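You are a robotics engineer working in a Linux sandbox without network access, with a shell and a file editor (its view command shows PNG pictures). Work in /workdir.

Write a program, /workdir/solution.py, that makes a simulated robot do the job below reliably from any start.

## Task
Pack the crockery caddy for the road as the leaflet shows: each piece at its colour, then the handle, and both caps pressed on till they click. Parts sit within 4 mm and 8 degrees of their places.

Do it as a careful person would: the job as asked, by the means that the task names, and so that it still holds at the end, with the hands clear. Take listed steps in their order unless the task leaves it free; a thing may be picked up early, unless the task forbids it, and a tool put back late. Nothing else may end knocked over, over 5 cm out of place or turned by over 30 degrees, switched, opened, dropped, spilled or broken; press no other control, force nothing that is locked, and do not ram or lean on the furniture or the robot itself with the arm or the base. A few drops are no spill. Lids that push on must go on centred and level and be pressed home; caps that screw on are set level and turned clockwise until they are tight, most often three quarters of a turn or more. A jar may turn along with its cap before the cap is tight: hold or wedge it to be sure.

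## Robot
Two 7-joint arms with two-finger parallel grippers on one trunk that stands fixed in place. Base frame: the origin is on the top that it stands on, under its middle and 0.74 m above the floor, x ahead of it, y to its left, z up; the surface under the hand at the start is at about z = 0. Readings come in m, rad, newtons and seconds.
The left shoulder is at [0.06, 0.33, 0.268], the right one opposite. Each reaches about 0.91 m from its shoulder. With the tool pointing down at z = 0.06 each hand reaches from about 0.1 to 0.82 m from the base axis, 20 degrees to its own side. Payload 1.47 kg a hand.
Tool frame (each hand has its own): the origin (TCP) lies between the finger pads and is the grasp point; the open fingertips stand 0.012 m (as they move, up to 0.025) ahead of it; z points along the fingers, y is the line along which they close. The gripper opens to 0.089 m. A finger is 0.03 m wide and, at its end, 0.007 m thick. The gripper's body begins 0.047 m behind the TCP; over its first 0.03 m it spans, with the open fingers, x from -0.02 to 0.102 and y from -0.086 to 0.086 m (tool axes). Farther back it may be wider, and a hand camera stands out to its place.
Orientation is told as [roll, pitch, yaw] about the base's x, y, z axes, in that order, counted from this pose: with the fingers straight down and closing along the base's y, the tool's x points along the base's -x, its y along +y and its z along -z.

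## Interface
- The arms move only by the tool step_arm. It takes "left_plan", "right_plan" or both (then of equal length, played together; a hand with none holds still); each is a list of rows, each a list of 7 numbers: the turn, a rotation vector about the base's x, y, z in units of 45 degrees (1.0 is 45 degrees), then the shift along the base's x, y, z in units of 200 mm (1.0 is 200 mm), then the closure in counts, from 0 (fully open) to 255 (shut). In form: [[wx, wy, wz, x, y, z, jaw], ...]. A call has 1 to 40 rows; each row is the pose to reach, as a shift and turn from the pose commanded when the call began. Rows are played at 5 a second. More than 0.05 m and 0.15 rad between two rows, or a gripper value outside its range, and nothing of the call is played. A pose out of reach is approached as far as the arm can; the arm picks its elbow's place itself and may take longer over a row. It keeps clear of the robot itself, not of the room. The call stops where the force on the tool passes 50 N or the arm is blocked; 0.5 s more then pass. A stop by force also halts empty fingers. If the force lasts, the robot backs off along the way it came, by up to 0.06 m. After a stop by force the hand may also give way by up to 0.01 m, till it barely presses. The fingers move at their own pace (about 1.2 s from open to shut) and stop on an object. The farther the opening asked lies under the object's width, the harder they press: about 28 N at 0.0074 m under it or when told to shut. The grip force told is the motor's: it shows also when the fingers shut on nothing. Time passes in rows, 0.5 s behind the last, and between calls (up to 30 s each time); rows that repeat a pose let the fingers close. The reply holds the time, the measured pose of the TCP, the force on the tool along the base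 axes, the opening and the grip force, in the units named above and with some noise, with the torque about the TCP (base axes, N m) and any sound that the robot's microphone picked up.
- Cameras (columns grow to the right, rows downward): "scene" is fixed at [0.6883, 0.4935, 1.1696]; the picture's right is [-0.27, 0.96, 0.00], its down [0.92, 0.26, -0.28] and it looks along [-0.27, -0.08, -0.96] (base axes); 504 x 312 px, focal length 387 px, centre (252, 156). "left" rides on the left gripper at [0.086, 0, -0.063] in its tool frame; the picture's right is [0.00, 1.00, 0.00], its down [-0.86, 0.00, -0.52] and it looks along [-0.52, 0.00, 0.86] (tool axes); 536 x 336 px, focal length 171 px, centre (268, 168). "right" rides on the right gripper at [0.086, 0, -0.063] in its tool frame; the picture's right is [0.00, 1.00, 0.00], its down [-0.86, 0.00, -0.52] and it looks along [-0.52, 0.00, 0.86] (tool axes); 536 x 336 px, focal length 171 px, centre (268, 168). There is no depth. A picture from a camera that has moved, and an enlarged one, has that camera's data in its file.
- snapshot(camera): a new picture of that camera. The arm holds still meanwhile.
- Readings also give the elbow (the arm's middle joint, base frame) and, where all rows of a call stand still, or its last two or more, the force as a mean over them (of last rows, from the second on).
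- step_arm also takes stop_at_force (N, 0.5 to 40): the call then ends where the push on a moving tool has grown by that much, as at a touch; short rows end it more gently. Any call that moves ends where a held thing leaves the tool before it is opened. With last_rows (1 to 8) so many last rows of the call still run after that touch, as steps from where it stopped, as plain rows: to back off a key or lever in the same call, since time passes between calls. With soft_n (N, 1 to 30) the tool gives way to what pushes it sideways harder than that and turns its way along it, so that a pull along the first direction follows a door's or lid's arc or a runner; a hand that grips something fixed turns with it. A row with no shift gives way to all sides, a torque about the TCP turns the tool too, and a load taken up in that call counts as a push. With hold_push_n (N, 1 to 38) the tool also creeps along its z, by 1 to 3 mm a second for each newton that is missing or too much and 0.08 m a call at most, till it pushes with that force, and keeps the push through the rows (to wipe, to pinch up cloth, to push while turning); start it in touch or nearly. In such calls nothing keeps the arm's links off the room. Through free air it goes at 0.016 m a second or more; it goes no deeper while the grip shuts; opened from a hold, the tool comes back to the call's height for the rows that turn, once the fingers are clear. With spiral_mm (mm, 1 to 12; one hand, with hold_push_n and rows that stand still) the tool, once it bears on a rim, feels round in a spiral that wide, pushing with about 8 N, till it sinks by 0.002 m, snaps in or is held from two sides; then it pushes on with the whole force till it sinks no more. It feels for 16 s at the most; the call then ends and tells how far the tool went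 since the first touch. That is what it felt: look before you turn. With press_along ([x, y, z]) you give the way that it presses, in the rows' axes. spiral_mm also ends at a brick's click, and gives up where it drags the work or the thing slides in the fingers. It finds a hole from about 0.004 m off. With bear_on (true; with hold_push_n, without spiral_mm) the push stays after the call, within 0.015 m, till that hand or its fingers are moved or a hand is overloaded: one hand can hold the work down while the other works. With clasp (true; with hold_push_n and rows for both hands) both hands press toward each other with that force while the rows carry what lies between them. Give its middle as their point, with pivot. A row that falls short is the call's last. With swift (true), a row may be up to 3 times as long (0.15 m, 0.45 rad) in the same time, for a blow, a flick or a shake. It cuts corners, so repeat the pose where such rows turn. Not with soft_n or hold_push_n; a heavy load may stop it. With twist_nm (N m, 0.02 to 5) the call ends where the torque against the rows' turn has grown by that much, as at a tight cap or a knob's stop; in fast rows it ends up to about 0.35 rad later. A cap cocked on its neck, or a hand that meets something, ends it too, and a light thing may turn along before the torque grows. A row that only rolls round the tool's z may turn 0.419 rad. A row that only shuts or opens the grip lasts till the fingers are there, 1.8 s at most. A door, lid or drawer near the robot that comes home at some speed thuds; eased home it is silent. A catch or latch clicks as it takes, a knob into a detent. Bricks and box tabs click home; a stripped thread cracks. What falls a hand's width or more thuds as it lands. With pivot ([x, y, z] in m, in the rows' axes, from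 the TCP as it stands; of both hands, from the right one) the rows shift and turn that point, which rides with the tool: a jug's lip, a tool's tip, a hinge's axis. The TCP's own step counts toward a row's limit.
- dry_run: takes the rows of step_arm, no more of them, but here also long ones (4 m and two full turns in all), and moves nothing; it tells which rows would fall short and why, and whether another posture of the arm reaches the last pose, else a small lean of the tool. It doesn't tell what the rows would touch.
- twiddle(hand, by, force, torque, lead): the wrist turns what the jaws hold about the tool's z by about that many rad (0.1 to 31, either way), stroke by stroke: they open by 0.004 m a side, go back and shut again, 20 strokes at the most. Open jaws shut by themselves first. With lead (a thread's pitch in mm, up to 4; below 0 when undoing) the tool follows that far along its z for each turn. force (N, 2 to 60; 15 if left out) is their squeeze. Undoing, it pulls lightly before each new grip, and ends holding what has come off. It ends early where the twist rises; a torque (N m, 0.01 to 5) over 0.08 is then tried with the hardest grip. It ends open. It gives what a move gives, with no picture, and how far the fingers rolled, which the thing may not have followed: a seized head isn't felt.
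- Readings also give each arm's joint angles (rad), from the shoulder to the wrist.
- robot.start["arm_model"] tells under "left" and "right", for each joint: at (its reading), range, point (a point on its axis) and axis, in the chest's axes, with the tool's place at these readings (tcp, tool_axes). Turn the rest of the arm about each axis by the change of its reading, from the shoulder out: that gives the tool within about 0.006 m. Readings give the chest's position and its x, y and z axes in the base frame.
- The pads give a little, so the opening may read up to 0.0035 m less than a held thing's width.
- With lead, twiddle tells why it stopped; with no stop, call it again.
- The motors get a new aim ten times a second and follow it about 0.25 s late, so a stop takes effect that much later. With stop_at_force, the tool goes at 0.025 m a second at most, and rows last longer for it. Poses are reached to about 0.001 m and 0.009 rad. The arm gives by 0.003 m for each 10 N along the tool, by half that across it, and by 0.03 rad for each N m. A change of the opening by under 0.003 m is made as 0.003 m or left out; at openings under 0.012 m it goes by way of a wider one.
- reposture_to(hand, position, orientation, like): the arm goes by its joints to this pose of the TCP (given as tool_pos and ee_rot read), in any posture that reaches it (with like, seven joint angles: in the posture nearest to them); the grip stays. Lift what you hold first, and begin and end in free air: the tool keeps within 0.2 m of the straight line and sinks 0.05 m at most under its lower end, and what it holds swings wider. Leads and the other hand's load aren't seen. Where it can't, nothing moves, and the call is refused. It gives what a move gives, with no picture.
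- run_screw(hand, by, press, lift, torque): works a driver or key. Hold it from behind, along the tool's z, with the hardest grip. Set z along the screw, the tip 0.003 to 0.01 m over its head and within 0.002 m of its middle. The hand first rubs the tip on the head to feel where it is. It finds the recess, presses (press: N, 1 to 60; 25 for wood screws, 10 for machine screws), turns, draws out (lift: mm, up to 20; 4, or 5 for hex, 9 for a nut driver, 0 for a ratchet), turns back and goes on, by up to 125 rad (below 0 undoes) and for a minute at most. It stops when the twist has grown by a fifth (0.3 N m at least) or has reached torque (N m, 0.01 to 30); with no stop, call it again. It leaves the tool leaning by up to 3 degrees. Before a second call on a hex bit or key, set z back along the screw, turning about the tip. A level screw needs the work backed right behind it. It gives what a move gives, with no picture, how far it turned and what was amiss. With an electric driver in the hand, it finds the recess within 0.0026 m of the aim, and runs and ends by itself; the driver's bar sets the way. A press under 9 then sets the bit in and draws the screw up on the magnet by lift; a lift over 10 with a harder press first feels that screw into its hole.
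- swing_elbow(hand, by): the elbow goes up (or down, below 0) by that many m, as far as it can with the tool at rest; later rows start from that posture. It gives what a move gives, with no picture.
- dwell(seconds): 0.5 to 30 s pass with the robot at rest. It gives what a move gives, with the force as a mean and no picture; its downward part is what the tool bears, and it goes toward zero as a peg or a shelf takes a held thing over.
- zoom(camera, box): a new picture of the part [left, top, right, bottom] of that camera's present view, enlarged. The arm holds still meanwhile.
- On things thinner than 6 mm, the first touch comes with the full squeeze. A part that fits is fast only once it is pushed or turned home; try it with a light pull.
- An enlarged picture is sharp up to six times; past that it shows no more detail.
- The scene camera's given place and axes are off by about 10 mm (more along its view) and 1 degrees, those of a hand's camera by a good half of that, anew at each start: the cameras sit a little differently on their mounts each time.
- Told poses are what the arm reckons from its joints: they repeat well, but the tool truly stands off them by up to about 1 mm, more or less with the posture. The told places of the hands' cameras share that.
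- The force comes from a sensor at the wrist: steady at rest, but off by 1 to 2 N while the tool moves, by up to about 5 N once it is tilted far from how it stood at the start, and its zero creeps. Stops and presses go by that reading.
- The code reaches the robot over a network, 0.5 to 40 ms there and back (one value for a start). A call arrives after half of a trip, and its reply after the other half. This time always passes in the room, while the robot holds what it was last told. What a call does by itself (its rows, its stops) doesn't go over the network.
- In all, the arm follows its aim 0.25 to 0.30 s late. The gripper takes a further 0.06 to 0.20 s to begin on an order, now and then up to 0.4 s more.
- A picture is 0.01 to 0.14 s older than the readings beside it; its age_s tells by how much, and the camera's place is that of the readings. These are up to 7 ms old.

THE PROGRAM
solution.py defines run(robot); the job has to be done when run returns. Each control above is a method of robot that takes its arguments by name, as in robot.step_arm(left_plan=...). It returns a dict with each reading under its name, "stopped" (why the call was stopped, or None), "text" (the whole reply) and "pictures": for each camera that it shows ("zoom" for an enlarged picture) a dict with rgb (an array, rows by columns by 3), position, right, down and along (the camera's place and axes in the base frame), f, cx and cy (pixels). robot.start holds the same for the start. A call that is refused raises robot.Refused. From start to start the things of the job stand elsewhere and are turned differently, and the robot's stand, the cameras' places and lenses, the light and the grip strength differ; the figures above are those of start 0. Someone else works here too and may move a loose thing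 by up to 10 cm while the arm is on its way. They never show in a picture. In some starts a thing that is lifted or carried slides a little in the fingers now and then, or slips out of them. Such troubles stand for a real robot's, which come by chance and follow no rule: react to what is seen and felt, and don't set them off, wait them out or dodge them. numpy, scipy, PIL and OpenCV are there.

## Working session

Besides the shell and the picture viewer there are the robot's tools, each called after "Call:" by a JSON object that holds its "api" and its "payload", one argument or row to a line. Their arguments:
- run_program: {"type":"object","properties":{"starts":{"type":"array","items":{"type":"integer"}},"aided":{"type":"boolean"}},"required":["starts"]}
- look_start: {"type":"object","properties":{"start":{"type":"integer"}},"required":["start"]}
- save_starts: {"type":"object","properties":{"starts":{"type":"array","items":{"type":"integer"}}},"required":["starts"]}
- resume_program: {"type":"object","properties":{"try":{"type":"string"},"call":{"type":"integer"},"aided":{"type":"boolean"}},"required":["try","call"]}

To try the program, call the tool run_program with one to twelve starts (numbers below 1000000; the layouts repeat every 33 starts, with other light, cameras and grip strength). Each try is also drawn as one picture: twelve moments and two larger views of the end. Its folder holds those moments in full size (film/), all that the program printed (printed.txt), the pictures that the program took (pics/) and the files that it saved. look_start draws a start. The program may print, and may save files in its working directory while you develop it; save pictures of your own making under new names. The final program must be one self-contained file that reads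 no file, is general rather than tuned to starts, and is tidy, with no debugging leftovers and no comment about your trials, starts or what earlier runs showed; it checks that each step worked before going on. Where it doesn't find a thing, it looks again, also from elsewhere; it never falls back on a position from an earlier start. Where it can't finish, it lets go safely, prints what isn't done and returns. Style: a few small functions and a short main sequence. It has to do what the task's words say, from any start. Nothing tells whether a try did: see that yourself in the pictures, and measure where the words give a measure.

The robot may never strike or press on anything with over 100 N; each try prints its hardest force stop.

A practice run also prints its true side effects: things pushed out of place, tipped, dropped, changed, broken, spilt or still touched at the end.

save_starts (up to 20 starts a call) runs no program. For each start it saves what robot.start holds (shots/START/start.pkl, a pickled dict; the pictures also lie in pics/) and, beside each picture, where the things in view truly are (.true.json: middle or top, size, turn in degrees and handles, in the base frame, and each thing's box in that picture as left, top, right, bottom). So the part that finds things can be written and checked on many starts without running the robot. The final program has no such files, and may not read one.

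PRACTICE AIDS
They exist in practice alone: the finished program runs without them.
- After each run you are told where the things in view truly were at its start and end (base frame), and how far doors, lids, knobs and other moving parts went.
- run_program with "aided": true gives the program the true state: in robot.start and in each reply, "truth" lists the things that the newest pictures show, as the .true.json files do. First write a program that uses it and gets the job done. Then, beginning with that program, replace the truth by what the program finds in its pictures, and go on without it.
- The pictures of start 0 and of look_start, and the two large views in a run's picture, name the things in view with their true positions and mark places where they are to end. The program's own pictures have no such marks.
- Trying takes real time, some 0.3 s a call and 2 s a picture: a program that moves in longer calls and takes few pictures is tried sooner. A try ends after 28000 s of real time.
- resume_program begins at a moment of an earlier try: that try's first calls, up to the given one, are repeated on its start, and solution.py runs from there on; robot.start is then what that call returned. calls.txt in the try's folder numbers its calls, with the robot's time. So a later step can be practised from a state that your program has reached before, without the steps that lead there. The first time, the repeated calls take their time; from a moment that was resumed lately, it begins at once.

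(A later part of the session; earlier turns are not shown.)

```bash
cd /workdir && cat src/c_arm.py src/d_vision.py
```

```text
# ---------------------------------------------------------------- arms

DOWN = np.diag([-1., 1, -1, 1])
WIDEST = .0888
LINK_RADII = np.array([.056, .058, .052, .052, .058, .056, .052, .052, .055, .05, .058, .055, .052, .045])


def tool_pose(at, yaw, tilt=0.0):
    return frame(at) @ spin("z", yaw) @ spin("y", tilt) @ DOWN


def level(tool):
    """The tool's pose without its lean."""
    return tool_pose(tool[:3, 3], np.arctan2(-tool[0, 1], tool[1, 1]))


PARKED = dict(left=tool_pose((.36, .72, .36), -1.7, -.6), right=tool_pose((.40, -.46, .35), 1.7, -.7))


def fingertip(width):
    """How far the fingertips stand ahead of the TCP at this opening."""
    return np.sqrt(.055 ** 2 - (width / 2 - .009) ** 2) - .030


def hand_blocks(width):
    """Fingers and body of the gripper, each as the corners of its far and its near face."""
    tip, half = fingertip(width), width / 2
    blocks = [(box((-.015, .015), (s * half, s * (half + .007)), [tip]),
               box((-.017, .017), (s * half, s * (half + .034)), [tip - .06])) for s in (-1, 1)]
    for xs, y, zs in [((-.02, .02), half + .042, (-.045, -.085)), ((-.038, .038), .054, (-.075, -.16)),
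                      ((.04, .103), .022, (-.047, -.12)), ((-.056, -.04), .02, (-.07, -.12))]:
        blocks.append(tuple(box(xs, (-y, y), [z]) for z in zs))
    return blocks


@cache
def hand_points(width):
    """Points all over the gripper's surface, in the tool frame."""
    points = []
    for far, near in hand_blocks(width):
        corners = np.array([far, near]).reshape(2, 2, 2, 3)
        sides = near[2] - near[0], near[1] - near[0], near[0] - far[0]
        grid = box(*[np.linspace(0, 1, int(norm(side) / .012) + 2) for side in sides])
        u, v, w = (np.c_[1 - t, t] for t in grid[(grid % 1 == 0).any(1)].T)
        points.append(np.einsum("ni,nj,nk,kijc->nc", u, v, w, corners))
    return np.vstack(points)


class Arm:
    """One arm: its kinematics, its moves and its camera."""

    def __init__(self, robot, side):
        self.robot, self.side = robot, side
        model, chest = robot.start["arm_model"][side], np.array(robot.start["chest position"])
        self.zero, self.limits = np.array(model["at"]), np.array(model["range"])
        self.points = np.array(model["point"]) + chest
        self.axes = model["axis"] / norm(model["axis"], axis=1, keepdims=True)
        self.rest = frame(model["tcp"] + chest)
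        self.rest[:3, :3] = np.transpose(model["tool_axes"])
        self.foot = column(.062, 0, .34, self.points[0])
        self.parked = self.posture(PARKED[side][None])[0][0]
        self.mount = np.eye(4)      # from the camera's told pose to its true one
        self.gain = np.ones(3, np.float32)
        self.opening = WIDEST       # as last asked
        self.clicked = False
        self.read(robot.start)

    def read(self, reply):
        turn = Rotation.from_euler("xyz", reply[self.side + "_ee_rot"]).as_rotvec()
        self.pose = frame(reply[self.side + "_tool_pos"], turn) @ DOWN
        self.joints = np.array(reply[self.side + "_joint angles"])
        self.width = reply[self.side + "_width"]
        self.force = np.array(reply[self.side + "_ft_force"])
        self.clicked |= any(sound in str(reply.get("heard")) for sound in ("click", "snap"))
        return reply["stopped"]

    def forward(self, joints):
        """For each row of joint angles: the tool's pose, and a point and the axis of each joint."""
        chain, points, axes = np.tile(np.eye(4), (len(joints), 1, 1)), [], []
        for point, axis, angles in zip(self.points, self.axes, (joints - self.zero).T):
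            points.append(chain[:, :3, :3] @ point + chain[:, :3, 3])
            axes.append(chain[:, :3, :3] @ axis)
            chain = chain @ frame(point, np.outer(angles, axis)) @ frame(-point)
        return chain @ self.rest, np.stack(points, 1), np.stack(axes, 1)

    def links(self, joints):
        """For each row of joint angles: the middles of balls that cover the links, from the shoulder out."""
        tool, points, axes = self.forward(joints)
        shoulder, upper, elbow, wrist, hand = points[:, (0, 2, 3, 4, 6)].swapaxes(0, 1)
        forearm = wrist - .65 * axes[:, 4] * ((wrist - elbow) * axes[:, 4]).sum(1, keepdims=True)
        reach, along = upper - shoulder, tool[:, :3, 2]
        return np.stack([shoulder - .065 * axes[:, 1], shoulder + .33 * reach - .055 * axes[:, 1], shoulder + .35 * reach,
                         shoulder + .65 * reach, upper, elbow, elbow + .055 * axes[:, 3], (elbow + forearm) / 2 + .045 * axes[:, 3],
                         forearm, (forearm + wrist) / 2, wrist, hand - .085 * along, hand, hand + .07 * along], 1)

    def follow(self, joints, poses, free=np.ones(7), steps=12):
        """The joint angles that small steps lead to, and by how much they miss the poses."""
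        for _ in range(steps):
            reached, points, axes = self.forward(joints)
            shift, turn = offset(reached, poses)
            miss = np.c_[shift, .3 * turn]
            rates = np.concatenate([np.cross(axes, reached[:, None, :3, 3] - points), .3 * axes], 2) * free[:, None]
            step = (rates @ np.linalg.solve(rates.swapaxes(1, 2) @ rates + 1e-5 * np.eye(6), miss[..., None]))[..., 0]
            joints = joints + step / np.maximum(1, abs(step).max(1, keepdims=True) / .3)
        return joints, norm(miss, axis=1)

    def posture(self, poses, swing=0.0):
        """Joint angles for the poses with the elbow swung aside by that much, and their miss."""
        wrist = poses[:, :3, 3] - .247 * poses[:, :3, 2] - self.points[0]
        bearing = np.arctan2(wrist[:, 1], wrist[:, 0])
        yaw, way = np.arctan2(-poses[:, 0, 1], poses[:, 1, 1]), np.sign(self.axes[0, 2])
        joints = np.tile([0, -.2, 0, 2., 0, 1.3, 0], (len(poses), 1))
        joints[:, 0], joints[:, 2] = way * bearing - swing, swing
        joints[:, 6] = way * (np.pi - (yaw - bearing) % (2 * np.pi))
        joints, miss = self.follow(joints, poses, np.arange(7) != 2, 16)
        joints[:, 6] = (joints[:, 6] + np.pi) % (2 * np.pi) - np.pi
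        return joints, miss

    def order(self, control, **arguments):
        """Gives the robot an order; tells why it stopped on the way, if it did."""
        try:
            return self.read(getattr(self.robot, control)(**arguments))
        except self.robot.Refused as refusal:
            raise Trouble(f"the robot refused a move ({refusal})") from refusal

    def play(self, shifts, turns=0, **options):
        """Plays these shifts and turns, one a row."""
        jaw = round(255 * float(np.clip(1 - self.opening / WIDEST, 0, 1)))
        shifts, turns = np.broadcast_arrays(shifts, turns)
        rows = [np.r_[turn / (np.pi / 4), shift / .2].tolist() + [jaw] for shift, turn in zip(shifts, turns)]
        return self.order("step_arm", **{self.side + "_plan": rows}, **options)

    def move(self, pose, stride=.045, **options):
        """Goes straight to the pose."""
        shift, turn = offset(self.pose, pose)
        count = min(int(max(norm(shift) / stride, norm(turn) / .13)) + 1, 39)
        parts = np.minimum(np.arange(1, count + 2) / count, 1)
        return self.play(np.outer(parts, shift), np.outer(parts, turn), **options)

    def stay(self, rows=3, **options):
        return self.play(np.zeros((rows, 3)), **options)

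    def grip(self, opening):
        self.opening = opening
        self.stay()

    def swing(self, joints):
        """Goes by the joints to this posture."""
        pose = self.forward(joints[None])[0][0]
        turn = Rotation.from_matrix((pose @ DOWN)[:3, :3]).as_euler("xyz")
        return self.order("reposture_to", hand=self.side, position=pose[:3, 3].tolist(),
                          orientation=turn.tolist(), like=joints.tolist())

# ---------------------------------------------------------------- seeing

TABLE_COLOUR = np.array([205, 175, 140.])
TINTS = dict(red=(1, -1, 0), yellow=(0, 1, -1), green=(-1, 1, 0), blue=(-1, 0, 1), wood=(1, 0, -1),
             white=(.4, .4, .4), black=(-.4, -.4, -.4))
TESTS = dict(red=lambda r, g, b: r > 1.6 * g,
             yellow=lambda r, g, b: (b < .52 * g) & (g > .66 * r) & (g < r),
             green=lambda r, g, b: (g > 1.2 * r) & (g > 1.2 * b),
             blue=lambda r, g, b: (b > 1.3 * r) & (b > 1.1 * g),
             wood=lambda r, g, b: (r > 1.3 * g) & (r < 1.7 * g) & (b < .7 * g),
             black=lambda r, g, b: r + g + b < 270,
             grey=lambda r, g, b: (b > .76 * r) & (b < 1.2 * r) & (r > 70),
             white=lambda r, g, b: b > 175,
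             paper=lambda r, g, b: (b > .76 * r) & (g > 125))
TABLE = (-.1, -.4, .62, 1.0)        # where things are looked for: least x and y, most x and y
CELL = .003
FOUND = .3      # the least support for a thing that is there
COARSE = (.012, .008, .005, .003, .002, .0015)  # how far from an outline its edge is sought, step by step
FINE = COARSE[2:]


class View:
    """A picture from a hand's camera, with the fingers blanked out."""

    def __init__(self, picture, arm, wide):
        self.arm, self.tool, self.width, self.wide = arm, arm.pose, arm.width, wide
        self.told = frame(picture["position"], Rotation.from_matrix(
            np.transpose([picture["right"], picture["down"], picture["along"]])).as_rotvec())
        self.focal, self.centre = picture["f"], np.array([picture["cx"], picture["cy"]]) - .5
        self.raw = picture["rgb"]
        self.develop()

    def develop(self):
        self.image = cv2.GaussianBlur(self.raw.astype(np.float32), (0, 0), .7) * self.arm.gain
        for far, near in hand_blocks(self.width)[:3]:
            self.blank(apply(self.tool, np.r_[far, near]), .001)

    def blank(self, points, margin):
        """Blanks out the convex body round these points."""
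        pixels = np.vstack([self.project(points + shift)[0] for shift in box(*[(-margin, margin)] * 3)])
        cv2.fillConvexPoly(self.image, cv2.convexHull(pixels.astype(np.int32)), (np.nan,) * 3)

    @property
    def pose(self):
        return self.told @ self.arm.mount

    def corrected(self, change):
        """The same picture, as from a camera whose pose is changed by that much."""
        view = copy(self)
        view.told = change @ self.told
        return view

    def project(self, points):
        local = apply(inv(self.pose), points)
        return self.focal * local[:, :2] / np.maximum(local[:, 2:], .005) + self.centre, local[:, 2]

    @property
    def size(self):
        return np.array(self.raw.shape[1::-1])

    def shows(self, points, blockers=()):
        """The share of the points that are in sight."""
        pixels, depth = self.project(points)
        inside = (depth > .02) & (pixels > 0).all(1) & (pixels < self.size - 1).all(1)
        clear = np.isfinite(self.image[pixels[inside, 1].astype(int), pixels[inside, 0].astype(int), 0])
        return (clear & ~hidden(blockers, self.pose[:3, 3], points[inside])).sum() / len(points)

    def box_round(self, points):
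        """The part of the picture to enlarge so as to see these points."""
        pixels = np.clip(self.project(points)[0], 0, self.size)
        half = self.size / 2 * np.clip(((np.ptp(pixels, axis=0) + 24) / self.size).max(), .17, .9)
        middle = np.clip((pixels.min(0) + pixels.max(0)) / 2, half, self.size - half)
        return np.r_[middle - half, middle + half].tolist()

    def from_above(self, image, z, area):
        """The image as it falls on the level z: rows along x, columns along y, NaN where it doesn't."""
        lens = np.array([[self.focal, 0, self.centre[0]], [0, self.focal, self.centre[1]], [0, 0, 1]])
        level = np.array([[0, CELL, area[0]], [CELL, 0, area[1]], [0, 0, z], [0, 0, 1]])
        warp = lens @ inv(self.pose)[:3] @ level
        rows, columns = round((area[2] - area[0]) / CELL), round((area[3] - area[1]) / CELL)
        result = cv2.warpPerspective(image, warp, (columns, rows), flags=cv2.INTER_LINEAR | cv2.WARP_INVERSE_MAP,
                                     borderValue=(np.nan,) * 3)
        result[warp[2, 0] * np.arange(columns) + warp[2, 1] * np.arange(rows)[:, None] + warp[2, 2] < .02] = np.nan
        return result

    def trace(self, points, colour, reach, blockers):
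        """Seeks the edge of a convex feature along its outline.

        Gives a row for each spot in sight: the spot, the outline's normal there, how far along it
        the edge lies (NaN if there is none) and the size of a pixel."""
        pixels, depth = self.project(points)
        if depth.min() < .01 or (pixels.max(0) < 0).any() or (pixels.min(0) > self.size).any():
            return np.empty((0, 8))
        first = cv2.convexHull(pixels.astype(np.float32), returnPoints=False)[:, 0]
        second = np.roll(first, -1)
        sides = pixels[second] - pixels[first]
        lengths = norm(sides, axis=1) + 1e-9
        sides = sides / lengths[:, None]
        bends = norm(np.roll(sides, 1, 0) - sides, axis=1) + norm(np.roll(sides, -1, 0) - sides, axis=1)
        ends = np.r_[0, np.cumsum(lengths / lengths.sum() + .5 * bends / (bends.sum() + 1e-9) * np.minimum(1, lengths / .3))]
        count = int(np.clip(lengths.sum() / 5, 8, 80))
        side, part = np.divmod(np.interp((np.arange(count) + .5) / count * ends[-1], ends, np.arange(len(ends))), 1)
        side = side.astype(int)
        spots = points[first[side]] + part[:, None] * (points[second[side]] - points[first[side]])
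        normals = sides[side] @ [[0, -1], [1, 0]]
        pixels, depth = self.project(spots)

        span = np.maximum(reach * self.focal / depth, 2.5)
        across = np.linspace(-1, 1, 2 * int(min(40, span.max() * 1.5)) + 1)

        def sample(shift):
            at = (pixels[:, None] + (np.outer(span, across) + shift)[..., None] * normals[:, None]).astype(np.float32)
            return cv2.remap(self.image, at, None, cv2.INTER_LINEAR, borderValue=(np.nan,) * 3)

        inside = sample(-1)
        step = inside - sample(1)
        strength = step @ np.float32(TINTS[colour]) if colour in TINTS else .6 * norm(step, axis=2)
        left, middle, right = strength[:, :-2], strength[:, 1:-1], strength[:, 2:]
        peaks = np.where((middle >= left) & (middle > right) & (middle > 5), np.sqrt(abs(middle)), 0)
        for other in COLOURS:
            if colour in COLOURS and colour != other:
                peaks[TESTS[other](*cv2.split(inside[:, 1:-1]))] = 0
        best = np.arange(count), np.argmax(peaks * (1 - .6 * across[1:-1] ** 2), 1)
        fraction = .5 * (left - right)[best] / np.minimum((left - 2 * middle + right)[best], -1e-6)
        found = np.where(peaks[best] > 0, span * (across[best[1] + 1] + fraction * (across[1] - across[0])), np.nan)

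        pixel = depth / self.focal
        slant = ((pixels - self.centre) * normals).sum(1) / self.focal
        rows = np.c_[spots, np.c_[normals, -slant] @ self.pose[:3, :3].T, found * pixel, pixel]
        rows = rows[np.isfinite(strength[:, len(across) // 2])]
        return rows[~hidden(blockers, self.pose[:3, 3], rows[:, :3])]


def balance(arm, views):
    """Sets the camera's gains so that the table has its usual colour."""
    table = np.vstack([view.from_above(view.image, 0, (.1, -.2, .5, .8))[::4, ::4].reshape(-1, 3) for view in views])
    table = table[table.sum(1) > np.nanmedian(table.sum(1))]
    arm.gain = np.float32(arm.gain * TABLE_COLOUR / np.median(table, 0))
    for view in views:
        view.develop()


def is_free(shape, pose, blockers):
    return all(gap(planes, apply(pose, shape.middle)) > .003 for planes in blockers)


def candidates(shape, views, area, blockers, count=4):
    """The free poses at which the colours in the pictures speak most for the shape."""
    border = int(max(norm(points, axis=1).max() for points, _, _ in shape.marks) / CELL) + 2
    wider = np.add(area, np.array([-1, -1, 1, 1]) * border * CELL)
    masks, layers = {}, {}

    def layer(colour, z):
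        if colour not in masks:
            masks[colour] = [TESTS[colour](*cv2.split(view.image)) + 0 * view.image[..., 0] for view in views]
        if (colour, z) not in layers:
            seen = np.array([view.from_above(mask, z, wider) for view, mask in zip(views, masks[colour])])
            layers[colour, z] = np.nansum(seen, 0) / (np.isfinite(seen).sum(0) + np.float32(.5))
        return layers[colour, z]

    votes = []
    for attitude in shape.rests:
        vote = 0
        for points, colour, weight in shape.marks:
            for x, y, z in np.rint(apply(attitude, points) / CELL).astype(int):
                vote = vote + weight / len(points) * layer(colour, z * CELL)[border + x:x - border, border + y:y - border]
        votes.append(vote)
    which, vote = np.argmax(votes, 0), np.max(votes, 0)
    poses = []
    while len(poses) < count and vote.max() > .1:
        i, j = np.unravel_index(vote.argmax(), vote.shape)
        pose = frame((area[0] + i * CELL, area[1] + j * CELL, 0)) @ shape.rests[which[i, j]]
        if is_free(shape, pose, blockers):
            poses.append(pose)
        vote[max(i - 6, 0):i + 7, max(j - 6, 0):j + 7] = 0
    return poses


def edges(outlines, pose, views, reach, blockers):
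    return np.vstack([view.trace(apply(pose, points), colour, reach, blockers)
                      for view in views for points, colour in outlines])


def fit(outlines, pose, views, blockers=(), slack=STANDING, reaches=COARSE, about=None, arm=None):
    """Moves the pose until the outlines lie on edges; with an arm, its camera's mount as well.

    The slack is told in the frame about, by default the pose's own."""
    slack = np.r_[slack, np.full(6 * bool(arm), .02)]
    total, pivot = np.zeros(len(slack)), np.eye(4) if about is None else inv(pose) @ about
    for reach in reaches:
        rates, misses = [], []
        for view in views:
            rows = edges(outlines, pose, [view], reach, blockers)
            rows = rows[np.isfinite(rows[:, 6])]
            spots, normals = rows[:, :3], rows[:, 3:6]
            frames = [(1, pose @ pivot)] + [(-1, view.pose)] * bool(arm)
            rates.append(np.hstack([sign * part @ at[:3, :3] for sign, at in frames
                                    for part in (normals, np.cross(spots - at[:3, 3], normals))]))
            misses.append(rows[:, 6:])
        rates, (miss, pixel) = np.vstack(rates), np.vstack(misses).T
        noise, step = np.hypot(pixel, .0005), np.zeros(len(slack))
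        for scale in (reach, reach / 2, reach / 4, reach / 6, reach / 6):
            weight = 1 / noise ** 2 / (1 + ((miss - rates @ step) / np.maximum(scale, pixel / 2)) ** 2)
            step = np.linalg.solve(rates.T * weight @ rates + np.diag(slack ** -2), rates.T @ (weight * miss) - total / slack ** 2)
        pose, total = pose @ pivot @ frame(step[:3], step[3:6]) @ inv(pivot), total + step
        if arm:
            arm.mount = arm.mount @ frame(step[6:9], step[9:])
    return pose


def support(outlines, pose, views, blockers=(), tolerance=.001):
    miss, pixel = edges(outlines, pose, views, 3 * tolerance, blockers)[:, 6:].T
    return np.nansum(np.exp(-(miss / np.hypot(.7 * pixel, tolerance)) ** 2)) / (len(miss) + 10)


def is_missing(shape, pose, views, blockers):
    """Whether the pictures have a clear view of the pose, and yet do not show the shape there."""
    return (support(shape.outlines, pose, views, blockers, .002) < FOUND / 2
            and len(edges(shape.outlines, pose, views, .002, blockers)) >= 12
            and any(view.wide and view.shows(apply(pose, shape.points), blockers) > .2 for view in views))


def search(shape, views, blockers, area):
    """The pose within the area at which the pictures show the shape best, and how well they do."""
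    wide = [view for view in views if view.wide]
    plain = shape.outlines if shape.doubts is None else shape.outlines[:1]
    reaches = (.03, .02) * bool(norm(shape.middle) > .15) + COARSE
    poses = [fit(plain, pose, wide, blockers, shape.slack, reaches) for pose in candidates(shape, wide, area, blockers)]
    poses = [pose for pose in poses if is_free(shape, pose, blockers)]
    if not poses:
        return None, 0
    pose = max(poses, key=lambda pose: support(plain, pose, wide, blockers))
    if shape.doubts is not None:
        pose = max(pose @ shape.doubts, key=lambda pose: support(shape.outlines[1:], pose, views, blockers, .0015))
        twins = pose @ shape.doubts[::len(shape.doubts) // 2]
        pose = max((fit(shape.outlines, twin, views, blockers, shape.slack, FINE) for twin in twins),
                   key=lambda pose: support(shape.outlines[1:], pose, views, blockers))
    return pose, support(shape.outlines, pose, wide, blockers)
```

```bash
cd /workdir && cat src/e_plan.py && cat src/dev.py
```

```text
# ---------------------------------------------------------------- planning

ROOM = [solid(box(*spans)) for spans in [((-1, 1), (-1.5, 1.5), (-1, 0)),           # the table
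                                         ((-1, -.18), (-1.5, 1.5), (0, 2)),         # the wall behind it
                                         ((-.14, .042), (-.042, .042), (0, .11)),   # the robot's clamp
                                         ((-.08, -.01), (-.03, .03), (0, 2))]]      # and its pole
SWINGS = np.array([0, -.4, .4, -.8, .8, -1.2, 1.2])
ROOMY = 6       # a way that costs less than this is good enough
TRAVEL = .23        # hand and load travel above this height


def crowding(solids, points, least, scale, radius=0.0):
    """For each set of points: a cost that grows as they near the solids, and is infinite too near."""
    cost = np.zeros(len(points))
    if len(points):
        centres = points.mean(1)
        spread = norm(points - centres[:, None], axis=2).max() + np.max(radius) + least + 5 * scale
        for planes in solids:
            near = (gap(planes, centres) < spread) & np.isfinite(cost)
            room = (gap(planes, points[near]) - radius).min(1) - least
            cost[near] += np.where(room > 0, np.exp(-abs(room) / scale), np.inf)
    return cost


def link_cost(arm, joints, solids):
    """The cost of each posture: the links near solids or the arm's own foot, the joints near their ends."""
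    balls, others = arm.links(joints), [planes for planes in solids if planes is not arm.foot]
    play = np.minimum(joints - arm.limits[:, 0], arm.limits[:, 1] - joints).min(1)
    return 3 * (crowding(others, balls, .008, .015, LINK_RADII) + crowding([arm.foot], balls[:, 9:], .02, .02, LINK_RADII[9:])
                + np.where(play > .1, np.exp(-abs(play) / .15), np.inf))


@cache
def surroundings(arm):
    """What is always in the arm's way: the room, and the other arm where it is parked."""
    balls = arm.other.links(arm.other.parked[None])[0]
    bodies = [lathe((.7 * r, -.7 * r), (r, 0), (.7 * r, .7 * r), (0, r), (0, -r), n=8) + at for at, r in zip(balls, LINK_RADII + .02)]
    return ROOM + [solid(np.vstack(bodies[a:b])) for a, b in [(0, 3), (2, 6), (5, 11), (10, 14)]]


def above(thing, pose, tools, width):
    """The tool poses raised to where the hand and the thing in it can travel."""
    lowest = np.minimum(apply(tools, hand_points(width))[..., 2].min(-1), apply(pose, thing.shape.points)[:, 2].min())
    return lifted(tools, np.maximum(TRAVEL - lowest, .04))


def grasps(grip):
    """The tool poses of this grip, in the thing's frame."""
    tools = tool_pose((0, 0, 0), np.add(grip.sides, np.pi / 2)[:, None], np.array([grip.leans])).reshape(-1, 4, 4)
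    return frame(grip.pivot, (0, grip.slope, 0)) @ tools @ frame((0, 0, grip.bite - fingertip(grip.width)))


def hand_cost(tools, widths, solids, least):
    """The cost of each tool pose for the hand coming down open, and shut. The widths are those two openings."""
    cost = np.zeros(len(tools))
    for rise, width in [(0, widths[0]), (.05, widths[0]), (0, widths[1])]:
        ok = np.isfinite(cost)
        cost[ok] += crowding(solids, apply(lifted(tools[ok], rise), hand_points(width)), least, .006)
    return cost


def approach_costs(arms, thing, pose, holds, widths, solids, least=.001):
    """For each arm: the cost of each hold, turned in all ways that are alike, and the posture to come down from."""
    tools = (pose @ thing.shape.alike @ holds[:, None]).reshape(-1, 4, 4)
    cost = hand_cost(tools, widths, solids, least) + np.where(tools[:, 2, 2] < -.5, 2 + 2 * tools[:, 2, 2], np.inf)
    for arm in arms:
        costs, postures = np.full(len(tools), np.inf), np.zeros((len(tools), 7))
        ok = np.isfinite(cost) & (norm(pose[:2, 3] - arm.points[0, :2]) < .8)
        costs[ok] = cost[ok] + hand_cost(tools[ok], widths, surroundings(arm), least)
        ok = np.isfinite(costs)
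        if ok.any():
            low, swing = np.repeat(tools[ok], len(SWINGS), 0), np.tile(SWINGS, ok.sum())
            high = above(thing, pose, low, widths[1])
            start, miss = arm.posture(high, swing)
            total, joints = np.where(miss < 1e-4, .6 * abs(swing), np.inf), start.copy()
            for part in np.linspace(0, 1, 4):
                go = np.isfinite(total)
                if go.any():
                    joints[go], miss = arm.follow(joints[go], (high + part * (low - high))[go], steps=4)
                    total[go] += np.where(miss < 1e-4, link_cost(arm, joints[go], solids + surroundings(arm)) / 3, np.inf)
            best = total.reshape(ok.sum(), -1).argmin(1) + np.arange(ok.sum()) * len(SWINGS)
            costs[ok], postures[ok] = costs[ok] + total[best], start[best]
        yield costs.reshape(len(holds), -1), postures.reshape(len(holds), -1, 7)


@dataclass
class Approach:
    """A way to bring an arm's hand to a thing: straight down from a posture."""
    cost: float
    arm: Arm
    posture: np.ndarray
    grip: Grip
    hold: np.ndarray        # the tool's pose in the thing's frame


def plan_take(arms, thing, goal, solids, busy):
    """The best way to take the thing so that it can be set down at the goal, or None."""
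    ways = []
    for grip in thing.grips:
        holds = grasps(grip)
        takes = approach_costs(arms, thing, thing.pose, holds, (grip.opening, grip.width), solids)
        puts = approach_costs(arms, thing, goal, holds, (grip.loose, grip.width), solids)
        for arm, (take, postures), (put, _) in zip(arms, takes, puts):
            cost = take + put.min(1, keepdims=True) + (arm is not busy)
            i, j = np.unravel_index(cost.argmin(), cost.shape)
            ways.append(Approach(cost[i, j], arm, postures[i, j], grip, thing.shape.alike[j] @ holds[i]))
        way = min(ways, key=lambda way: way.cost)
        if way.cost < ROOMY:
            break
    return way if np.isfinite(way.cost) else None


def plan_put(arm, thing, grip, hold, goal, solids):
    """The best way to set down at the goal a thing that is held like that, or None."""
    (cost, postures), = approach_costs([arm], thing, goal, hold[None], (grip.loose, grip.width), solids, -.002)
    j = cost.argmin()
    return Approach(cost[0, j], arm, postures[0, j], grip, thing.shape.alike[j] @ hold) if np.isfinite(cost[0, j]) else None


def free_spots(solids, near):
    """Upright poses on the table, well apart and turned in several ways; first the roomy ones near this point."""
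    spots = box(np.arange(.2, .51, .02), np.arange(-.2, .85, .02), [.005])
    room = np.min([gap(planes, spots) for planes in solids], 0)
    merit = np.where(room > .05, np.minimum(room, .09) - .1 * norm(spots - near, axis=1), -np.inf)
    while np.isfinite(merit.max()):
        spot = spots[merit.argmax()]
        yield from frame(spot * (1, 1, 0)) @ ROUND[::6]
        merit[norm(spots - spot, axis=1) < .1] = -np.inf


def route(arm, end, points, solids):
    """Postures that lead the arm, and these points of its tool frame, freely to the end posture."""
    def cost(way):
        joints = np.vstack([np.linspace(a, b, 12)[1:] for a, b in zip(way, way[1:])])
        crowded = crowding(solids, apply(arm.forward(joints)[0], points), .004, .012) + link_cost(arm, joints, solids)
        return crowded.max() + abs(np.diff(way, axis=0)).sum()

    solids, direct = solids + surroundings(arm), np.linspace(arm.joints, end, 3)
    ways = [direct[::2], np.array([arm.joints, arm.parked, end])]
    for out, up in [(0, .04), (0, .08), (0, .14), (0, .2), (.1, .06), (.2, .1)]:
        raised = arm.follow(direct, frame((out, 0, up)) @ arm.forward(direct)[0])[0]
        ways += [np.r_[direct[:1], via, direct[2:]] for via in (raised[1:2], raised)]
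    costs = [cost(way) for way in ways]
    if np.isinf(min(costs)):
        raise Trouble("there is no free way for the arm")
    way = ways[np.argmin(costs)]
    return [stop for a, b in zip(way, way[1:]) for stop in np.linspace(a, b, int(abs(b - a).max() / .9) + 2)[1:]]


# ================================================================ practice logging
import pickle as _pickle, time as _time, traceback as _tb, resource as _res
_N = [0, _time.time()]
def _log(name, k, r):
    r = dict(r)
    if r.get('pictures'): r['pictures'] = {c: {a: b for a, b in p.items() if a != 'rgb'} for c, p in r['pictures'].items()}
    with open('log.pkl', 'ab') as f: _pickle.dump((name, k, r, _time.time()), f)
    _N[0] += 1
def note(*a):
    def f(x):
        if isinstance(x, np.ndarray): return '[' + ' '.join('%.1f' % v if abs(x).max() > .99 else '%.3f' % v for v in x.ravel()) + ']'
        return '%.3f' % x if isinstance(x, (float, np.floating)) else str(x)
    with open('notes.txt', 'a') as o: o.write('%4d ' % (_N[0] - 1) + ' '.join(map(f, a)) + '\n')
class _Spy:
    def __init__(s, robot):
        s._r = robot; s.start = robot.start; s.Refused = robot.Refused
        _log('start', {}, robot.start)
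    def __getattr__(s, name):
        f = getattr(s._r, name)
        def call(**k):
            try:
                r = f(**k)
            except s._r.Refused as e:
                _log(name, k, {'refused': str(e)}); print('REFUSED', _N[0] - 1, name, str(e)[:200]); raise
            _log(name, k, r)
            if 'leant' in r['text']: print('LEANT', _N[0] - 1)
            return r
        return call
_run = run
def run(robot):
    try:
        _run(_Spy(robot))
    except Exception:
        print(_tb.format_exc()[-330:])
    finally:
        print('real s', round(_time.time() - _N[1]), 'cpu s', round(_time.process_time()), 'MB', _res.getrusage(_res.RUSAGE_SELF).ru_maxrss // 1024)
```

```bash
cd /workdir && sed -n 1,270p src/f_cell.py
```

```text
# ---------------------------------------------------------------- the work

LOOKOUTS = dict(right=[((.36, -.12, .28), -2.9, .1), ((.30, .10, .28), -4.5, 0), ((.33, .20, .28), -3.0, -.2),
                       ((.28, .22, .28), -1.4, .35), ((.27, .12, .28), .2, 0), ((.25, -.05, .30), -1.5, .2)],
                left=[((.28, .72, .32), -1.57, .2), ((.42, .62, .30), -3.14, 0), ((.38, .47, .30), -4.7, 0),
                      ((.40, .18, .30), -4.7, 0), ((.42, 0, .30), -3.6, 0), ((.43, .30, .28), -3.14, 0),
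                      ((.38, .42, .30), -1.3, 0)])
CHECKS = [LOOKOUTS["left"][k] for k in (3, 5, 6)]
TILES = ([20, 0, 288, 168], [248, 0, 516, 168], [134, 110, 402, 278])
GRIPPED = (.002, .002, .002, 1e-5, 1e-5, 1e-5)  # how far a held thing may be off, in the level tool's frame
SLID = (.0002, .001, .006, 1e-5, 1e-5, 1e-5)
TILTED = (.0005, .001, .006, .05, .08, .01)
IN_SEAT = (.004, .004, .002, .07, .07, .1)      # and a standing thing, in its own
EDGE_ON = (.004, 1e-5, .002, .07, .07, .1)      # seen from its edge, a plate only shows a shift across
TO_WALL = frame((0, -.0027, 0))     # a plate is led down its slot's wall, so that it stays upright
NEAR = .05      # the hand looks from this far above its grasp
GIVE, SINK = .00015, .0003      # how far the arm gives for each newton, sideways and along the tool
TRIES = 4
TAPS = lathe((.0009, 0), n=6), lathe((.0018, 0), n=12), lathe((.0027, 0), n=18)     # where to feel for a hole
PRESSES = [Grip((0, np.copysign(.014, lean) * np.cos(lean), CAP_TOP + .014 * np.sin(abs(lean))), 0, 0, 0, (-lean,))
           for lean in (.17, -.17, .34, -.34, .5, -.5)]     # with the edge of the shut fingertips


class Cell:
    """The robot, and what it knows of the things on the table."""

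    def __init__(self, robot):
        self.robot = robot
        self.arms = [Arm(robot, side) for side in LOOKOUTS]
        self.arms[0].other, self.arms[1].other = self.arms[::-1]
        self.arm = self.arms[1]     # the one at work; the other is parked
        self.steps = steps()
        self.plates, *_, (self.handle,), self.caps = self.steps
        self.caddy, self.rack = Thing("caddy", caddy()), Thing("plate rack", RACK)
        self.parts = [thing for step in self.steps for thing in step]
        self.sought = [Thing("leaflet", leaflet()), Thing("spoon stand", stand())] + self.parts
        self.held = self.grip = self.hold = self.origin = self.bias = None
        self.surveys = 0

    def blockers(self, *but):
        things = [thing for thing in [self.caddy, self.rack] + self.sought if thing.pose is not None and thing not in but]
        return [arm.foot for arm in self.arms] + [planes for thing in things for planes in thing.solids()]

    def goal(self, thing):
        return self.caddy.pose @ (TO_WALL @ thing.seat if thing in self.plates else thing.seat)

    def place(self, thing, pose):
        """Takes note of where a thing is; what is packed goes with the caddy."""
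        for part in self.parts:
            if thing is self.caddy and part.packed:
                part.pose = pose @ inv(thing.pose) @ part.pose
        thing.pose = pose

    def plan(self, thing, goal, without=()):
        return plan_take(self.arms, thing, goal, self.blockers(thing, *without), self.arm)

    # ------------------------------------------------------------ getting about

    def outline(self):
        """Points on the hand and on what it holds, in the tool frame."""
        if not self.held:
            return hand_points(self.arm.opening)
        return np.r_[hand_points(self.grip.width), apply(inv(self.hold), self.held.shape.points)]

    def is_holding(self):
        return self.held is not None and self.arm.width > self.grip.width / 2

    def travel(self, posture):
        for stop in route(self.arm, posture, self.outline(), self.blockers(self.held)):
            if self.arm.swing(stop):
                raise Trouble("the arm was stopped on its way")

    def use(self, arm):
        if arm is not self.arm:
            self.travel(self.arm.parked)
            self.arm = arm

    def rise(self):
        """Goes straight up, gently at first, to where the hand can travel."""
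        arm = self.arm
        height = TRAVEL - apply(arm.pose, self.outline())[:, 2].min()
        start = arm.pose
        if height > 0 and (arm.move(lifted(start, .03), stride=.01) or height > .03 and arm.move(lifted(start, height))):
            raise Trouble("the hand was stopped on its way up")

    # ------------------------------------------------------------ looking

    def look(self, *subjects, boxes=()):
        """A picture from the working hand, and enlargements of these boxes and sets of points."""
        arm = self.arm
        wide = View(self.robot.snapshot(camera=arm.side)["pictures"][arm.side], arm, True)
        boxes = list(boxes) + [wide.box_round(points) for points in subjects if wide.shows(points) > .1]
        return [wide] + [View(self.robot.zoom(camera=arm.side, box=b)["pictures"]["zoom"], arm, False) for b in boxes]

    def tour(self, arm, lookouts, *subjects, boxes=(), aside=0):
        views = []
        self.use(arm)
        for at, yaw, tilt in lookouts:
            pose = tool_pose(np.add(at, (.03 * aside, 0, .04 * aside)), yaw + .3 * aside, tilt)
            try:
                self.travel(arm.posture(pose[None])[0][0])
            except Trouble as trouble:
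                print("a lookout is out of reach:", trouble)
            views += self.look(*subjects, boxes=boxes)
        return views

    def calibrate(self, arm, views):
        """Sets the camera's colours by the table, and its place on the hand by the caddy."""
        balance(arm, views)
        outlines = self.caddy.shape.outlines
        for pose in candidates(self.caddy.shape, [view for view in views if view.wide], TABLE, []):
            pose = fit(outlines, pose, views, reaches=(.02, .015) + COARSE, arm=arm)
            if support(outlines, pose, views) > FOUND:
                for view in views:
                    view.develop()
                return pose
            arm.mount = np.eye(4)
        raise Trouble("the caddy is not to be seen")

    def is_there(self, thing, views, slack=IN_SEAT):
        """Whether the pictures show the thing near where it is known to be; if so, that is corrected."""
        if thing.pose is None:
            return False
        shape, blockers = thing.shape, self.blockers(thing)
        pose = fit(shape.outlines, thing.pose, views, blockers, np.minimum(shape.slack, slack), COARSE[1:])
        score = support(shape.outlines, pose, views, blockers)
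        note("  there", thing.name, (pose[:3, 3] - thing.pose[:3, 3]) * 1000, score)
        if score > FOUND:
            self.place(thing, pose)
        return score > FOUND

    def survey(self):
        """Finds all things from the lookouts of both hands, which differ from one survey to the next."""
        views, first, aside = [], self.caddy.pose is None, self.surveys % 2
        self.surveys += 1
        for arm in self.arms:
            own = self.tour(arm, LOOKOUTS[arm.side], boxes=TILES, aside=aside)
            found = self.calibrate(arm, own) if first else self.caddy.pose
            views += own
        self.caddy.pose = found
        if not first:
            self.find_again(self.caddy, views, TABLE)
        lost = [thing for thing in self.sought if not thing.packed and not self.is_there(thing, views)]
        for thing in lost:
            thing.pose = None
        for thing in lost:
            pose, score = search(thing.shape, views, self.blockers(), TABLE)
            thing.pose = pose if score > FOUND else None
            note("  search", thing.name, None if pose is None else pose[:3, 3], score) if not first or score < .38 else 0
        plates = np.array([thing.pose for thing in self.plates if thing.pose is not None])
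        if first and len(plates):
            self.rack.pose = frame(plates[:, :3, 3].mean(0) * (1, 1, 0), (0, 0, np.arctan2(*plates[0, 1::-1, 0])))

    def find_again(self, thing, views, area):
        """If the thing is in plain view but no longer where it was, finds it within the area; tells if it did."""
        shape, blockers = thing.shape, self.blockers(thing, *[part for part in self.parts if part.packed and thing is self.caddy])
        if not is_missing(shape, thing.pose, views, blockers):
            return False
        before = support(shape.outlines, thing.pose, views, blockers, .002)
        pose, score = search(shape, views, blockers, area)
        note("  doubt", thing.name, before, score, None if pose is None else (pose - thing.pose)[:3, 3] * 1000)
        if score > FOUND + before:
            self.place(thing, pose)
        return score > FOUND + before

    def notice_changes(self, views):
        """Whether any loose thing near the hand has been moved; if so, it is found anew."""
        near = [thing for thing in [self.caddy] + self.sought[1:] if thing.pose is not None and not thing.packed
                and thing is not self.held and norm((thing.pose - self.arm.pose)[:2, 3]) < .3]
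        return any([self.find_again(thing, views, np.tile(thing.pose[:2, 3], 2) + (-.13, -.13, .13, .13)) for thing in near])

    def has_slid(self, *places):
        """Corrects the hold where the pictures from all these places agree on that; tells if it changed much."""
        arm, shape = self.arm, self.held.shape
        places = [[view.corrected(arm.pose @ self.bias @ inv(view.tool)) for view in views] for views in places]
        fingers = [solid(apply(arm.pose, np.r_[block])) for block in hand_blocks(arm.width)[:3]]

        def scores(pose):
            return np.array([support(shape.outlines, pose, views, fingers) for views in places])

        pose = before = arm.pose @ inv(self.hold)
        for slack, turns in [(SLID, [0]), (TILTED, [0, -.1, .1])]:
            starts = [lifted(arm.pose @ spin("y", turn) @ inv(self.hold), -drop) for drop in (0, .006) for turn in turns]
            fits = [fit(shape.outlines, start, sum(places, []), fingers, slack, FINE, level(arm.pose)) for start in starts]
            seen = max(fits, key=lambda seen: scores(seen).min())
            note("  hold", apply(seen - before, np.zeros((1, 3)))[0] * 1000, np.degrees(norm(offset(seen, before)[1])), scores(pose), scores(seen), "TAKEN" * int((scores(seen) > scores(pose) + .12).all()))
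            if (scores(seen) > scores(pose) + .12).all():
                pose = seen
        self.hold = inv(pose) @ arm.pose
        return norm(offset(before, pose)[1]) > .05

    # ------------------------------------------------------------ handling

    def reach(self, thing, spot):
        """Brings the open fingers just above the thing, to take it to the spot or else to its place."""
        for _ in range(3):
            way = self.plan(thing, self.goal(thing) if spot is None else spot)
            if not way:
                raise Trouble("there is no room to take it")
            note(thing.name, way.cost, way.arm.side, "tilt", np.degrees(np.arcsin((thing.pose @ way.hold)[2, 0])))
            self.use(way.arm)
            self.travel(way.posture)
            if self.notice_changes(self.look(boxes=TILES)):
                continue
            self.arm.opening = way.grip.opening
            if self.arm.move(lifted(thing.pose @ way.hold, NEAR), stop_at_force=8):
                raise Trouble("the hand met something")
            views = self.look(thing.points)
            if not self.notice_changes(views):
                if self.is_there(thing, views, EDGE_ON if thing in self.plates else IN_SEAT):
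                    return way
                thing.pose = None
                raise Trouble("it is not where it was")
            self.rise()
        raise Trouble("things keep moving")

    def take(self, thing, spot=None):
        """Grips the thing and lifts it."""
        way = self.reach(thing, spot)
        arm, grip = way.arm, way.grip
        arm.move(lifted(thing.pose @ way.hold, NEAR - .008))
        if arm.move(thing.pose @ way.hold, stop_at_force=6):
            raise Trouble("the fingers met something")
        arm.grip(0)
        note("  width", arm.width * 1000, grip.width * 1000, arm.force)
        if not max(grip.width - .004, .0015) < arm.width < grip.width + .004:
            raise Trouble("the fingers did not close on it")
        views, blockers = self.look(thing.points), self.blockers(thing)
        if thing is self.handle:    # its hole is in view only now
            self.is_there(thing, views)
        seen = fit(thing.shape.outlines, thing.pose, views, blockers, GRIPPED, FINE, level(arm.pose))
        across = arm.pose[:3, 1] * (arm.pose[:3, 1] @ (seen - thing.pose)[:3, 3])
        note("  bias", (seen - thing.pose)[:3, 3] * 1000, across * 1000, support(thing.shape.outlines, seen, views, blockers))
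        if is_missing(thing.shape, seen, views, blockers) and not thing.troubles:
            raise Trouble("it does not seem to be well between the fingers")
        self.held, self.grip, self.origin = thing, grip, frame(across) @ thing.pose
        self.hold, self.bias = inv(self.origin) @ arm.pose, inv(arm.pose) @ self.origin @ inv(seen) @ arm.pose
        self.rise()

    def carry(self, spot=None):
        """Brings the held thing just above the spot, or else above its place, and gives the pictures from there."""
        arm, thing = self.arm, self.held
        for _ in range(TRIES):
            goal = self.goal(thing) if spot is None else spot
            way = plan_put(arm, thing, self.grip, self.hold, goal, self.blockers(thing))
            if not way:
                raise Trouble("there is no room to set it down")
            self.travel(way.posture)
            self.hold, thing.pose = way.hold, arm.pose @ inv(way.hold)
            high = self.look(thing.points, self.caddy.points)
            if self.notice_changes(high):
                continue
            stopped = arm.move(lifted(goal @ self.hold, thing.entry + .016), stop_at_force=6)
            if not self.is_holding():
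                raise Trouble("it slipped out of the fingers")
            thing.pose = arm.pose @ inv(self.hold)
            low = self.look(np.r_[thing.points, apply(goal, thing.shape.points)])
            tilted = thing not in self.plates and self.has_slid(high[:2], low)
            if not tilted and not stopped:
                return low
            self.rise()
        raise Trouble("it does not get near its place")

    def aim(self, views):
        """Corrects the caddy's pose by close pictures of the held thing's ring or slot."""
        thing, outlines = self.held, self.caddy.shape.outlines
        thing.pose, mouth = self.arm.pose @ inv(self.hold), lifted(self.goal(thing), thing.entry)
        for view in views:
```

```bash
cd /workdir && sed -n 270,510p src/f_cell.py
```

```text
        for view in views:
            for points, _ in thing.shape.outlines:
                view.blank(apply(thing.pose, points), .002)
        seen = fit(outlines, self.caddy.pose, views, self.blockers(), (.002, .002, .001, 1e-5, 1e-5, .005), FINE, about=frame(mouth[:3, 3]))
        shift = ((seen - self.caddy.pose) @ thing.seat)[:3, 3]
        note("  caddy", shift * 1000, support(outlines, seen, views, self.blockers()))
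        self.place(self.caddy, frame(shift * (1, 1, 0)) @ self.caddy.pose)

    def is_in(self, home):
        return self.is_holding() and (self.arm.pose - home)[2, 3] < min(.6 * self.held.entry, .012)

    def lower(self, home):
        """Goes straight down till the held thing bears."""
        self.arm.move(frame(np.r_[(self.arm.pose - home)[:2, 3], -.002]) @ home, stride=.002, stop_at_force=4)
        note("  down", (self.arm.pose - home)[:3, 3] * 1000, self.arm.force)

    def sinks_in(self, home):
        """Lowers the held thing, letting a bevel lead it aside; tells whether it went into its place."""
        arm = self.arm
        arm.stay()
        free = arm.force
        self.lower(home)
        if self.is_in(home):
            return True
        for _ in range(10):
            push = arm.force - free
            arm.play([np.r_[1.5 * GIVE * push[:2], max(SINK * (push[2] - 5), -.001)]] * 3)
            note("  ease", (arm.pose - home)[:3, 3] * 1000, arm.force - free)
            if self.is_in(home):
                self.lower(home)
                return self.is_in(home)
        arm.play([(0, 0, SINK * (arm.force - free)[2])] * 3)
        return False

    def feel_for_hole(self):
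        """Taps lightly round where the held thing bears, until it meets nothing."""
        arm, up = self.arm, np.array([0, 0, .0015])
        arm.play([up] * 3)
        free, taps = arm.force[2], np.vstack(TAPS)
        for shift in np.diff(taps, axis=0, prepend=0):
            arm.play([shift] * 2 + [shift - 2 * up] * 3)
            note("  tap", shift * 1000, arm.pose[:3, 3] * 1000, arm.force)
            if arm.force[2] < free + 1.5:
                return
            arm.play([2 * up] * 2)

    def insert(self):
        """Lowers the held thing into its place, feeling for the way in where it has to."""
        arm, thing = self.arm, self.held
        for _ in range(TRIES):
            views = self.carry()
            if thing.seat[2, 3] < SHOULDER:
                self.aim(views)
            home = self.goal(thing) @ self.hold
            arm.move(lifted(home, (arm.pose - home)[2, 3]))
            if self.sinks_in(home):
                return
            self.feel_for_hole()
            if self.sinks_in(home):
                return
            self.rise()
        raise Trouble("it does not go into its place")

    def release(self, pose):
        """Lets go of the held thing, which stands at this pose."""
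        self.held.pose, self.held = pose, None
        self.arm.grip(self.grip.loose)
        self.rise()

    def set_down(self, spot):
        self.carry(spot)
        home = spot @ self.hold
        self.arm.move(lifted(home, (self.arm.pose - home)[2, 3]))
        if not self.sinks_in(home):
            raise Trouble("something is in the way of setting it down")
        self.release(spot)

    def press(self, cap):
        """Presses the cap down with the shut fingertips, harder and harder, till it clicks."""
        way = self.plan(replace(cap, grips=PRESSES), cap.pose, [cap])
        if not way:
            raise Trouble("there is no room to press it")
        note("press", way.cost, way.arm.side, np.degrees(np.arcsin((cap.pose @ way.hold)[2, 0])))
        arm = way.arm
        self.use(arm)
        arm.clicked = False
        arm.grip(0)
        self.travel(way.posture)
        arm.move(lifted(cap.pose @ way.hold, .008), stop_at_force=5)
        free = arm.force
        for _ in range(20):
            push = arm.force - free
            if arm.clicked or arm.play([np.r_[GIVE * push[:2], -.0015]] * 3):
                break
            note("  push", (arm.pose - cap.pose @ way.hold)[:3, 3] * 1000, arm.force - free, arm.clicked)
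        self.rise()
        if not arm.clicked:
            raise Trouble("it does not click")

    def pack(self, thing):
        self.take(thing)
        self.arm.clicked = False
        self.insert()
        self.release(self.goal(thing))
        if thing in self.caps and not self.arm.clicked:
            self.press(thing)
        thing.packed = True

    def set_aside(self, thing):
        """Stands the thing on a free spot from which it can be packed."""
        for spot in free_spots(self.blockers(), self.caddy.pose[:3, 3]) if thing not in self.plates else ():
            if self.plan(thing, spot) and self.plan(replace(thing, pose=spot), self.goal(thing), self.parts):
                note("ASIDE", thing.name, spot[:2, 3])
                self.take(thing, spot)
                return self.set_down(spot)
        raise Trouble("there is no room to take it")

    def make_room(self, thing):
        """Sets aside a loose thing that is in the way of packing this one, or else this one."""
        ends = np.array([thing.pose, self.goal(thing)])
        others = [other for other in self.parts if other is not thing and not other.packed and other.pose is not None]
        others.sort(key=lambda other: norm((ends - other.pose)[:, :2, 3], axis=1).min())
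        self.set_aside(next((other for k, other in enumerate(others[:4]) if self.plan(thing, ends[1], others[:k + 1])), thing))

    def will_be_cornered(self, thing):
        """Whether there will be no way to pack the thing once those before it are in the caddy."""
        before = [replace(part, pose=self.goal(part)) for part in self.parts[:self.parts.index(thing)]]
        solids = self.blockers(*self.parts) + [planes for part in before for planes in part.solids()]
        return not plan_take(self.arms, thing, self.goal(thing), solids, self.arm)

    def recover(self):
        """Puts back what the hand still holds, and gets the hand clear."""
        arm = self.arm
        arm.stay()
        if self.is_holding():
            self.rise()
            return self.set_down(self.origin)
        if self.held:
            self.held.pose, self.held = self.origin, None
        elif arm.width > .001:
            arm.grip(min(round(arm.width + .01, 3), WIDEST))
        self.rise()

    def give_up(self):
        """Sets down what the hand may still hold right where it is, and gets the hand clear."""
        with suppress(Trouble):
            if self.is_holding():
                self.arm.move(lifted(self.arm.pose, -self.arm.pose[2, 3]), stop_at_force=4)
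                self.release(self.arm.pose @ inv(self.hold))
            self.rise()

    def sits_right(self, thing, views, strict):
        """Measures a packed thing against its place, and takes note of where it is if that is wrong."""
        shape, seat, blockers = thing.shape, self.caddy.pose @ thing.seat, self.blockers(thing)
        seen = fit(shape.outlines, self.goal(thing), views, blockers, IN_SEAT, COARSE[1:])
        before, score = (support(shape.outlines, pose, views, blockers) for pose in (seat, seen))
        off, lean = norm(apply(seen - seat, shape.middle)), norm(offset(seat, seen)[1][:2])
        note("  seated", thing.name, apply(seen - seat, shape.middle)[0] * 1000, np.degrees(offset(seat, seen)[1]), before, score) if thing in self.plates or off > .002 else 0
        near = off < .0032 and lean < .047 if strict else off < .004 or score < before + .15
        if near and score > FOUND / 2:
            return True
        thing.pose = seen
        return False

    def inspect(self, step):
        """Looks at the caddy from three sides; tells whether the step's things sit right, and unpacks those that don't."""
        views = self.tour(self.arms[1], CHECKS, self.caddy.points, *[thing.points for thing in step])
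        self.is_there(self.caddy, views)
        for thing in self.parts:
            if thing.packed and not self.sits_right(thing, views, strict=step is self.plates and thing.troubles < 2):
                note("MISPLACED", thing.name)
                print(f"{thing.name}: it does not sit right")
                if thing in step and thing not in self.caps:
                    thing.packed, thing.troubles = False, thing.troubles + 1
        return all(thing.packed for thing in step)


def attempt(cell, action, thing):
    """Does something with a thing; if that goes wrong, says so and gets the hand free again."""
    try:
        action(thing)
    except Trouble as trouble:
        note("TROUBLE", thing.name, trouble)
        print(f"{thing.name}: {trouble}")
        thing.troubles += 1
        cell.recover()


def clear_corners(cell):
    """Stands elsewhere the things that could not be reached once the caddy fills up."""
    for thing in cell.parts:
        if thing not in cell.plates and thing.pose is not None and cell.will_be_cornered(thing):
            attempt(cell, cell.set_aside, thing)


def pack_next(cell, left):
    """Packs the first of these things that there is room for; else finds the first one or makes room for it."""
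    thing = next((thing for thing in left if thing.pose is not None and cell.plan(thing, cell.goal(thing))), None)
    if thing:
        attempt(cell, cell.pack, thing)
    elif left[0].pose is None:
        left[0].troubles += 1
        cell.survey()
    else:
        attempt(cell, cell.make_room, left[0])


def do_step(cell, step):
    """Packs the things of a step and checks that they sit right."""
    for _ in range(3 * len(step) + TRIES):
        left = [thing for thing in step if not thing.packed]
        if any(thing.troubles > TRIES for thing in left):
            break
        pack_next(cell, left)
        if all(thing.packed for thing in step) and cell.inspect(step):
            return
    raise Trouble("a step could not be finished")


def run(robot):
    cell = Cell(robot)
    try:
        for arm in cell.arms:
            arm.move(lifted(arm.pose, max(0, .37 - arm.pose[2, 3])))
        cell.survey()
        clear_corners(cell)
        for step in cell.steps:
            do_step(cell, step)
        cell.travel(cell.arm.parked)
    except Trouble as trouble:
        print(trouble)
        cell.give_up()
    print("not done:", ", ".join(thing.name for thing in cell.parts if not thing.packed) or "nothing")
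```

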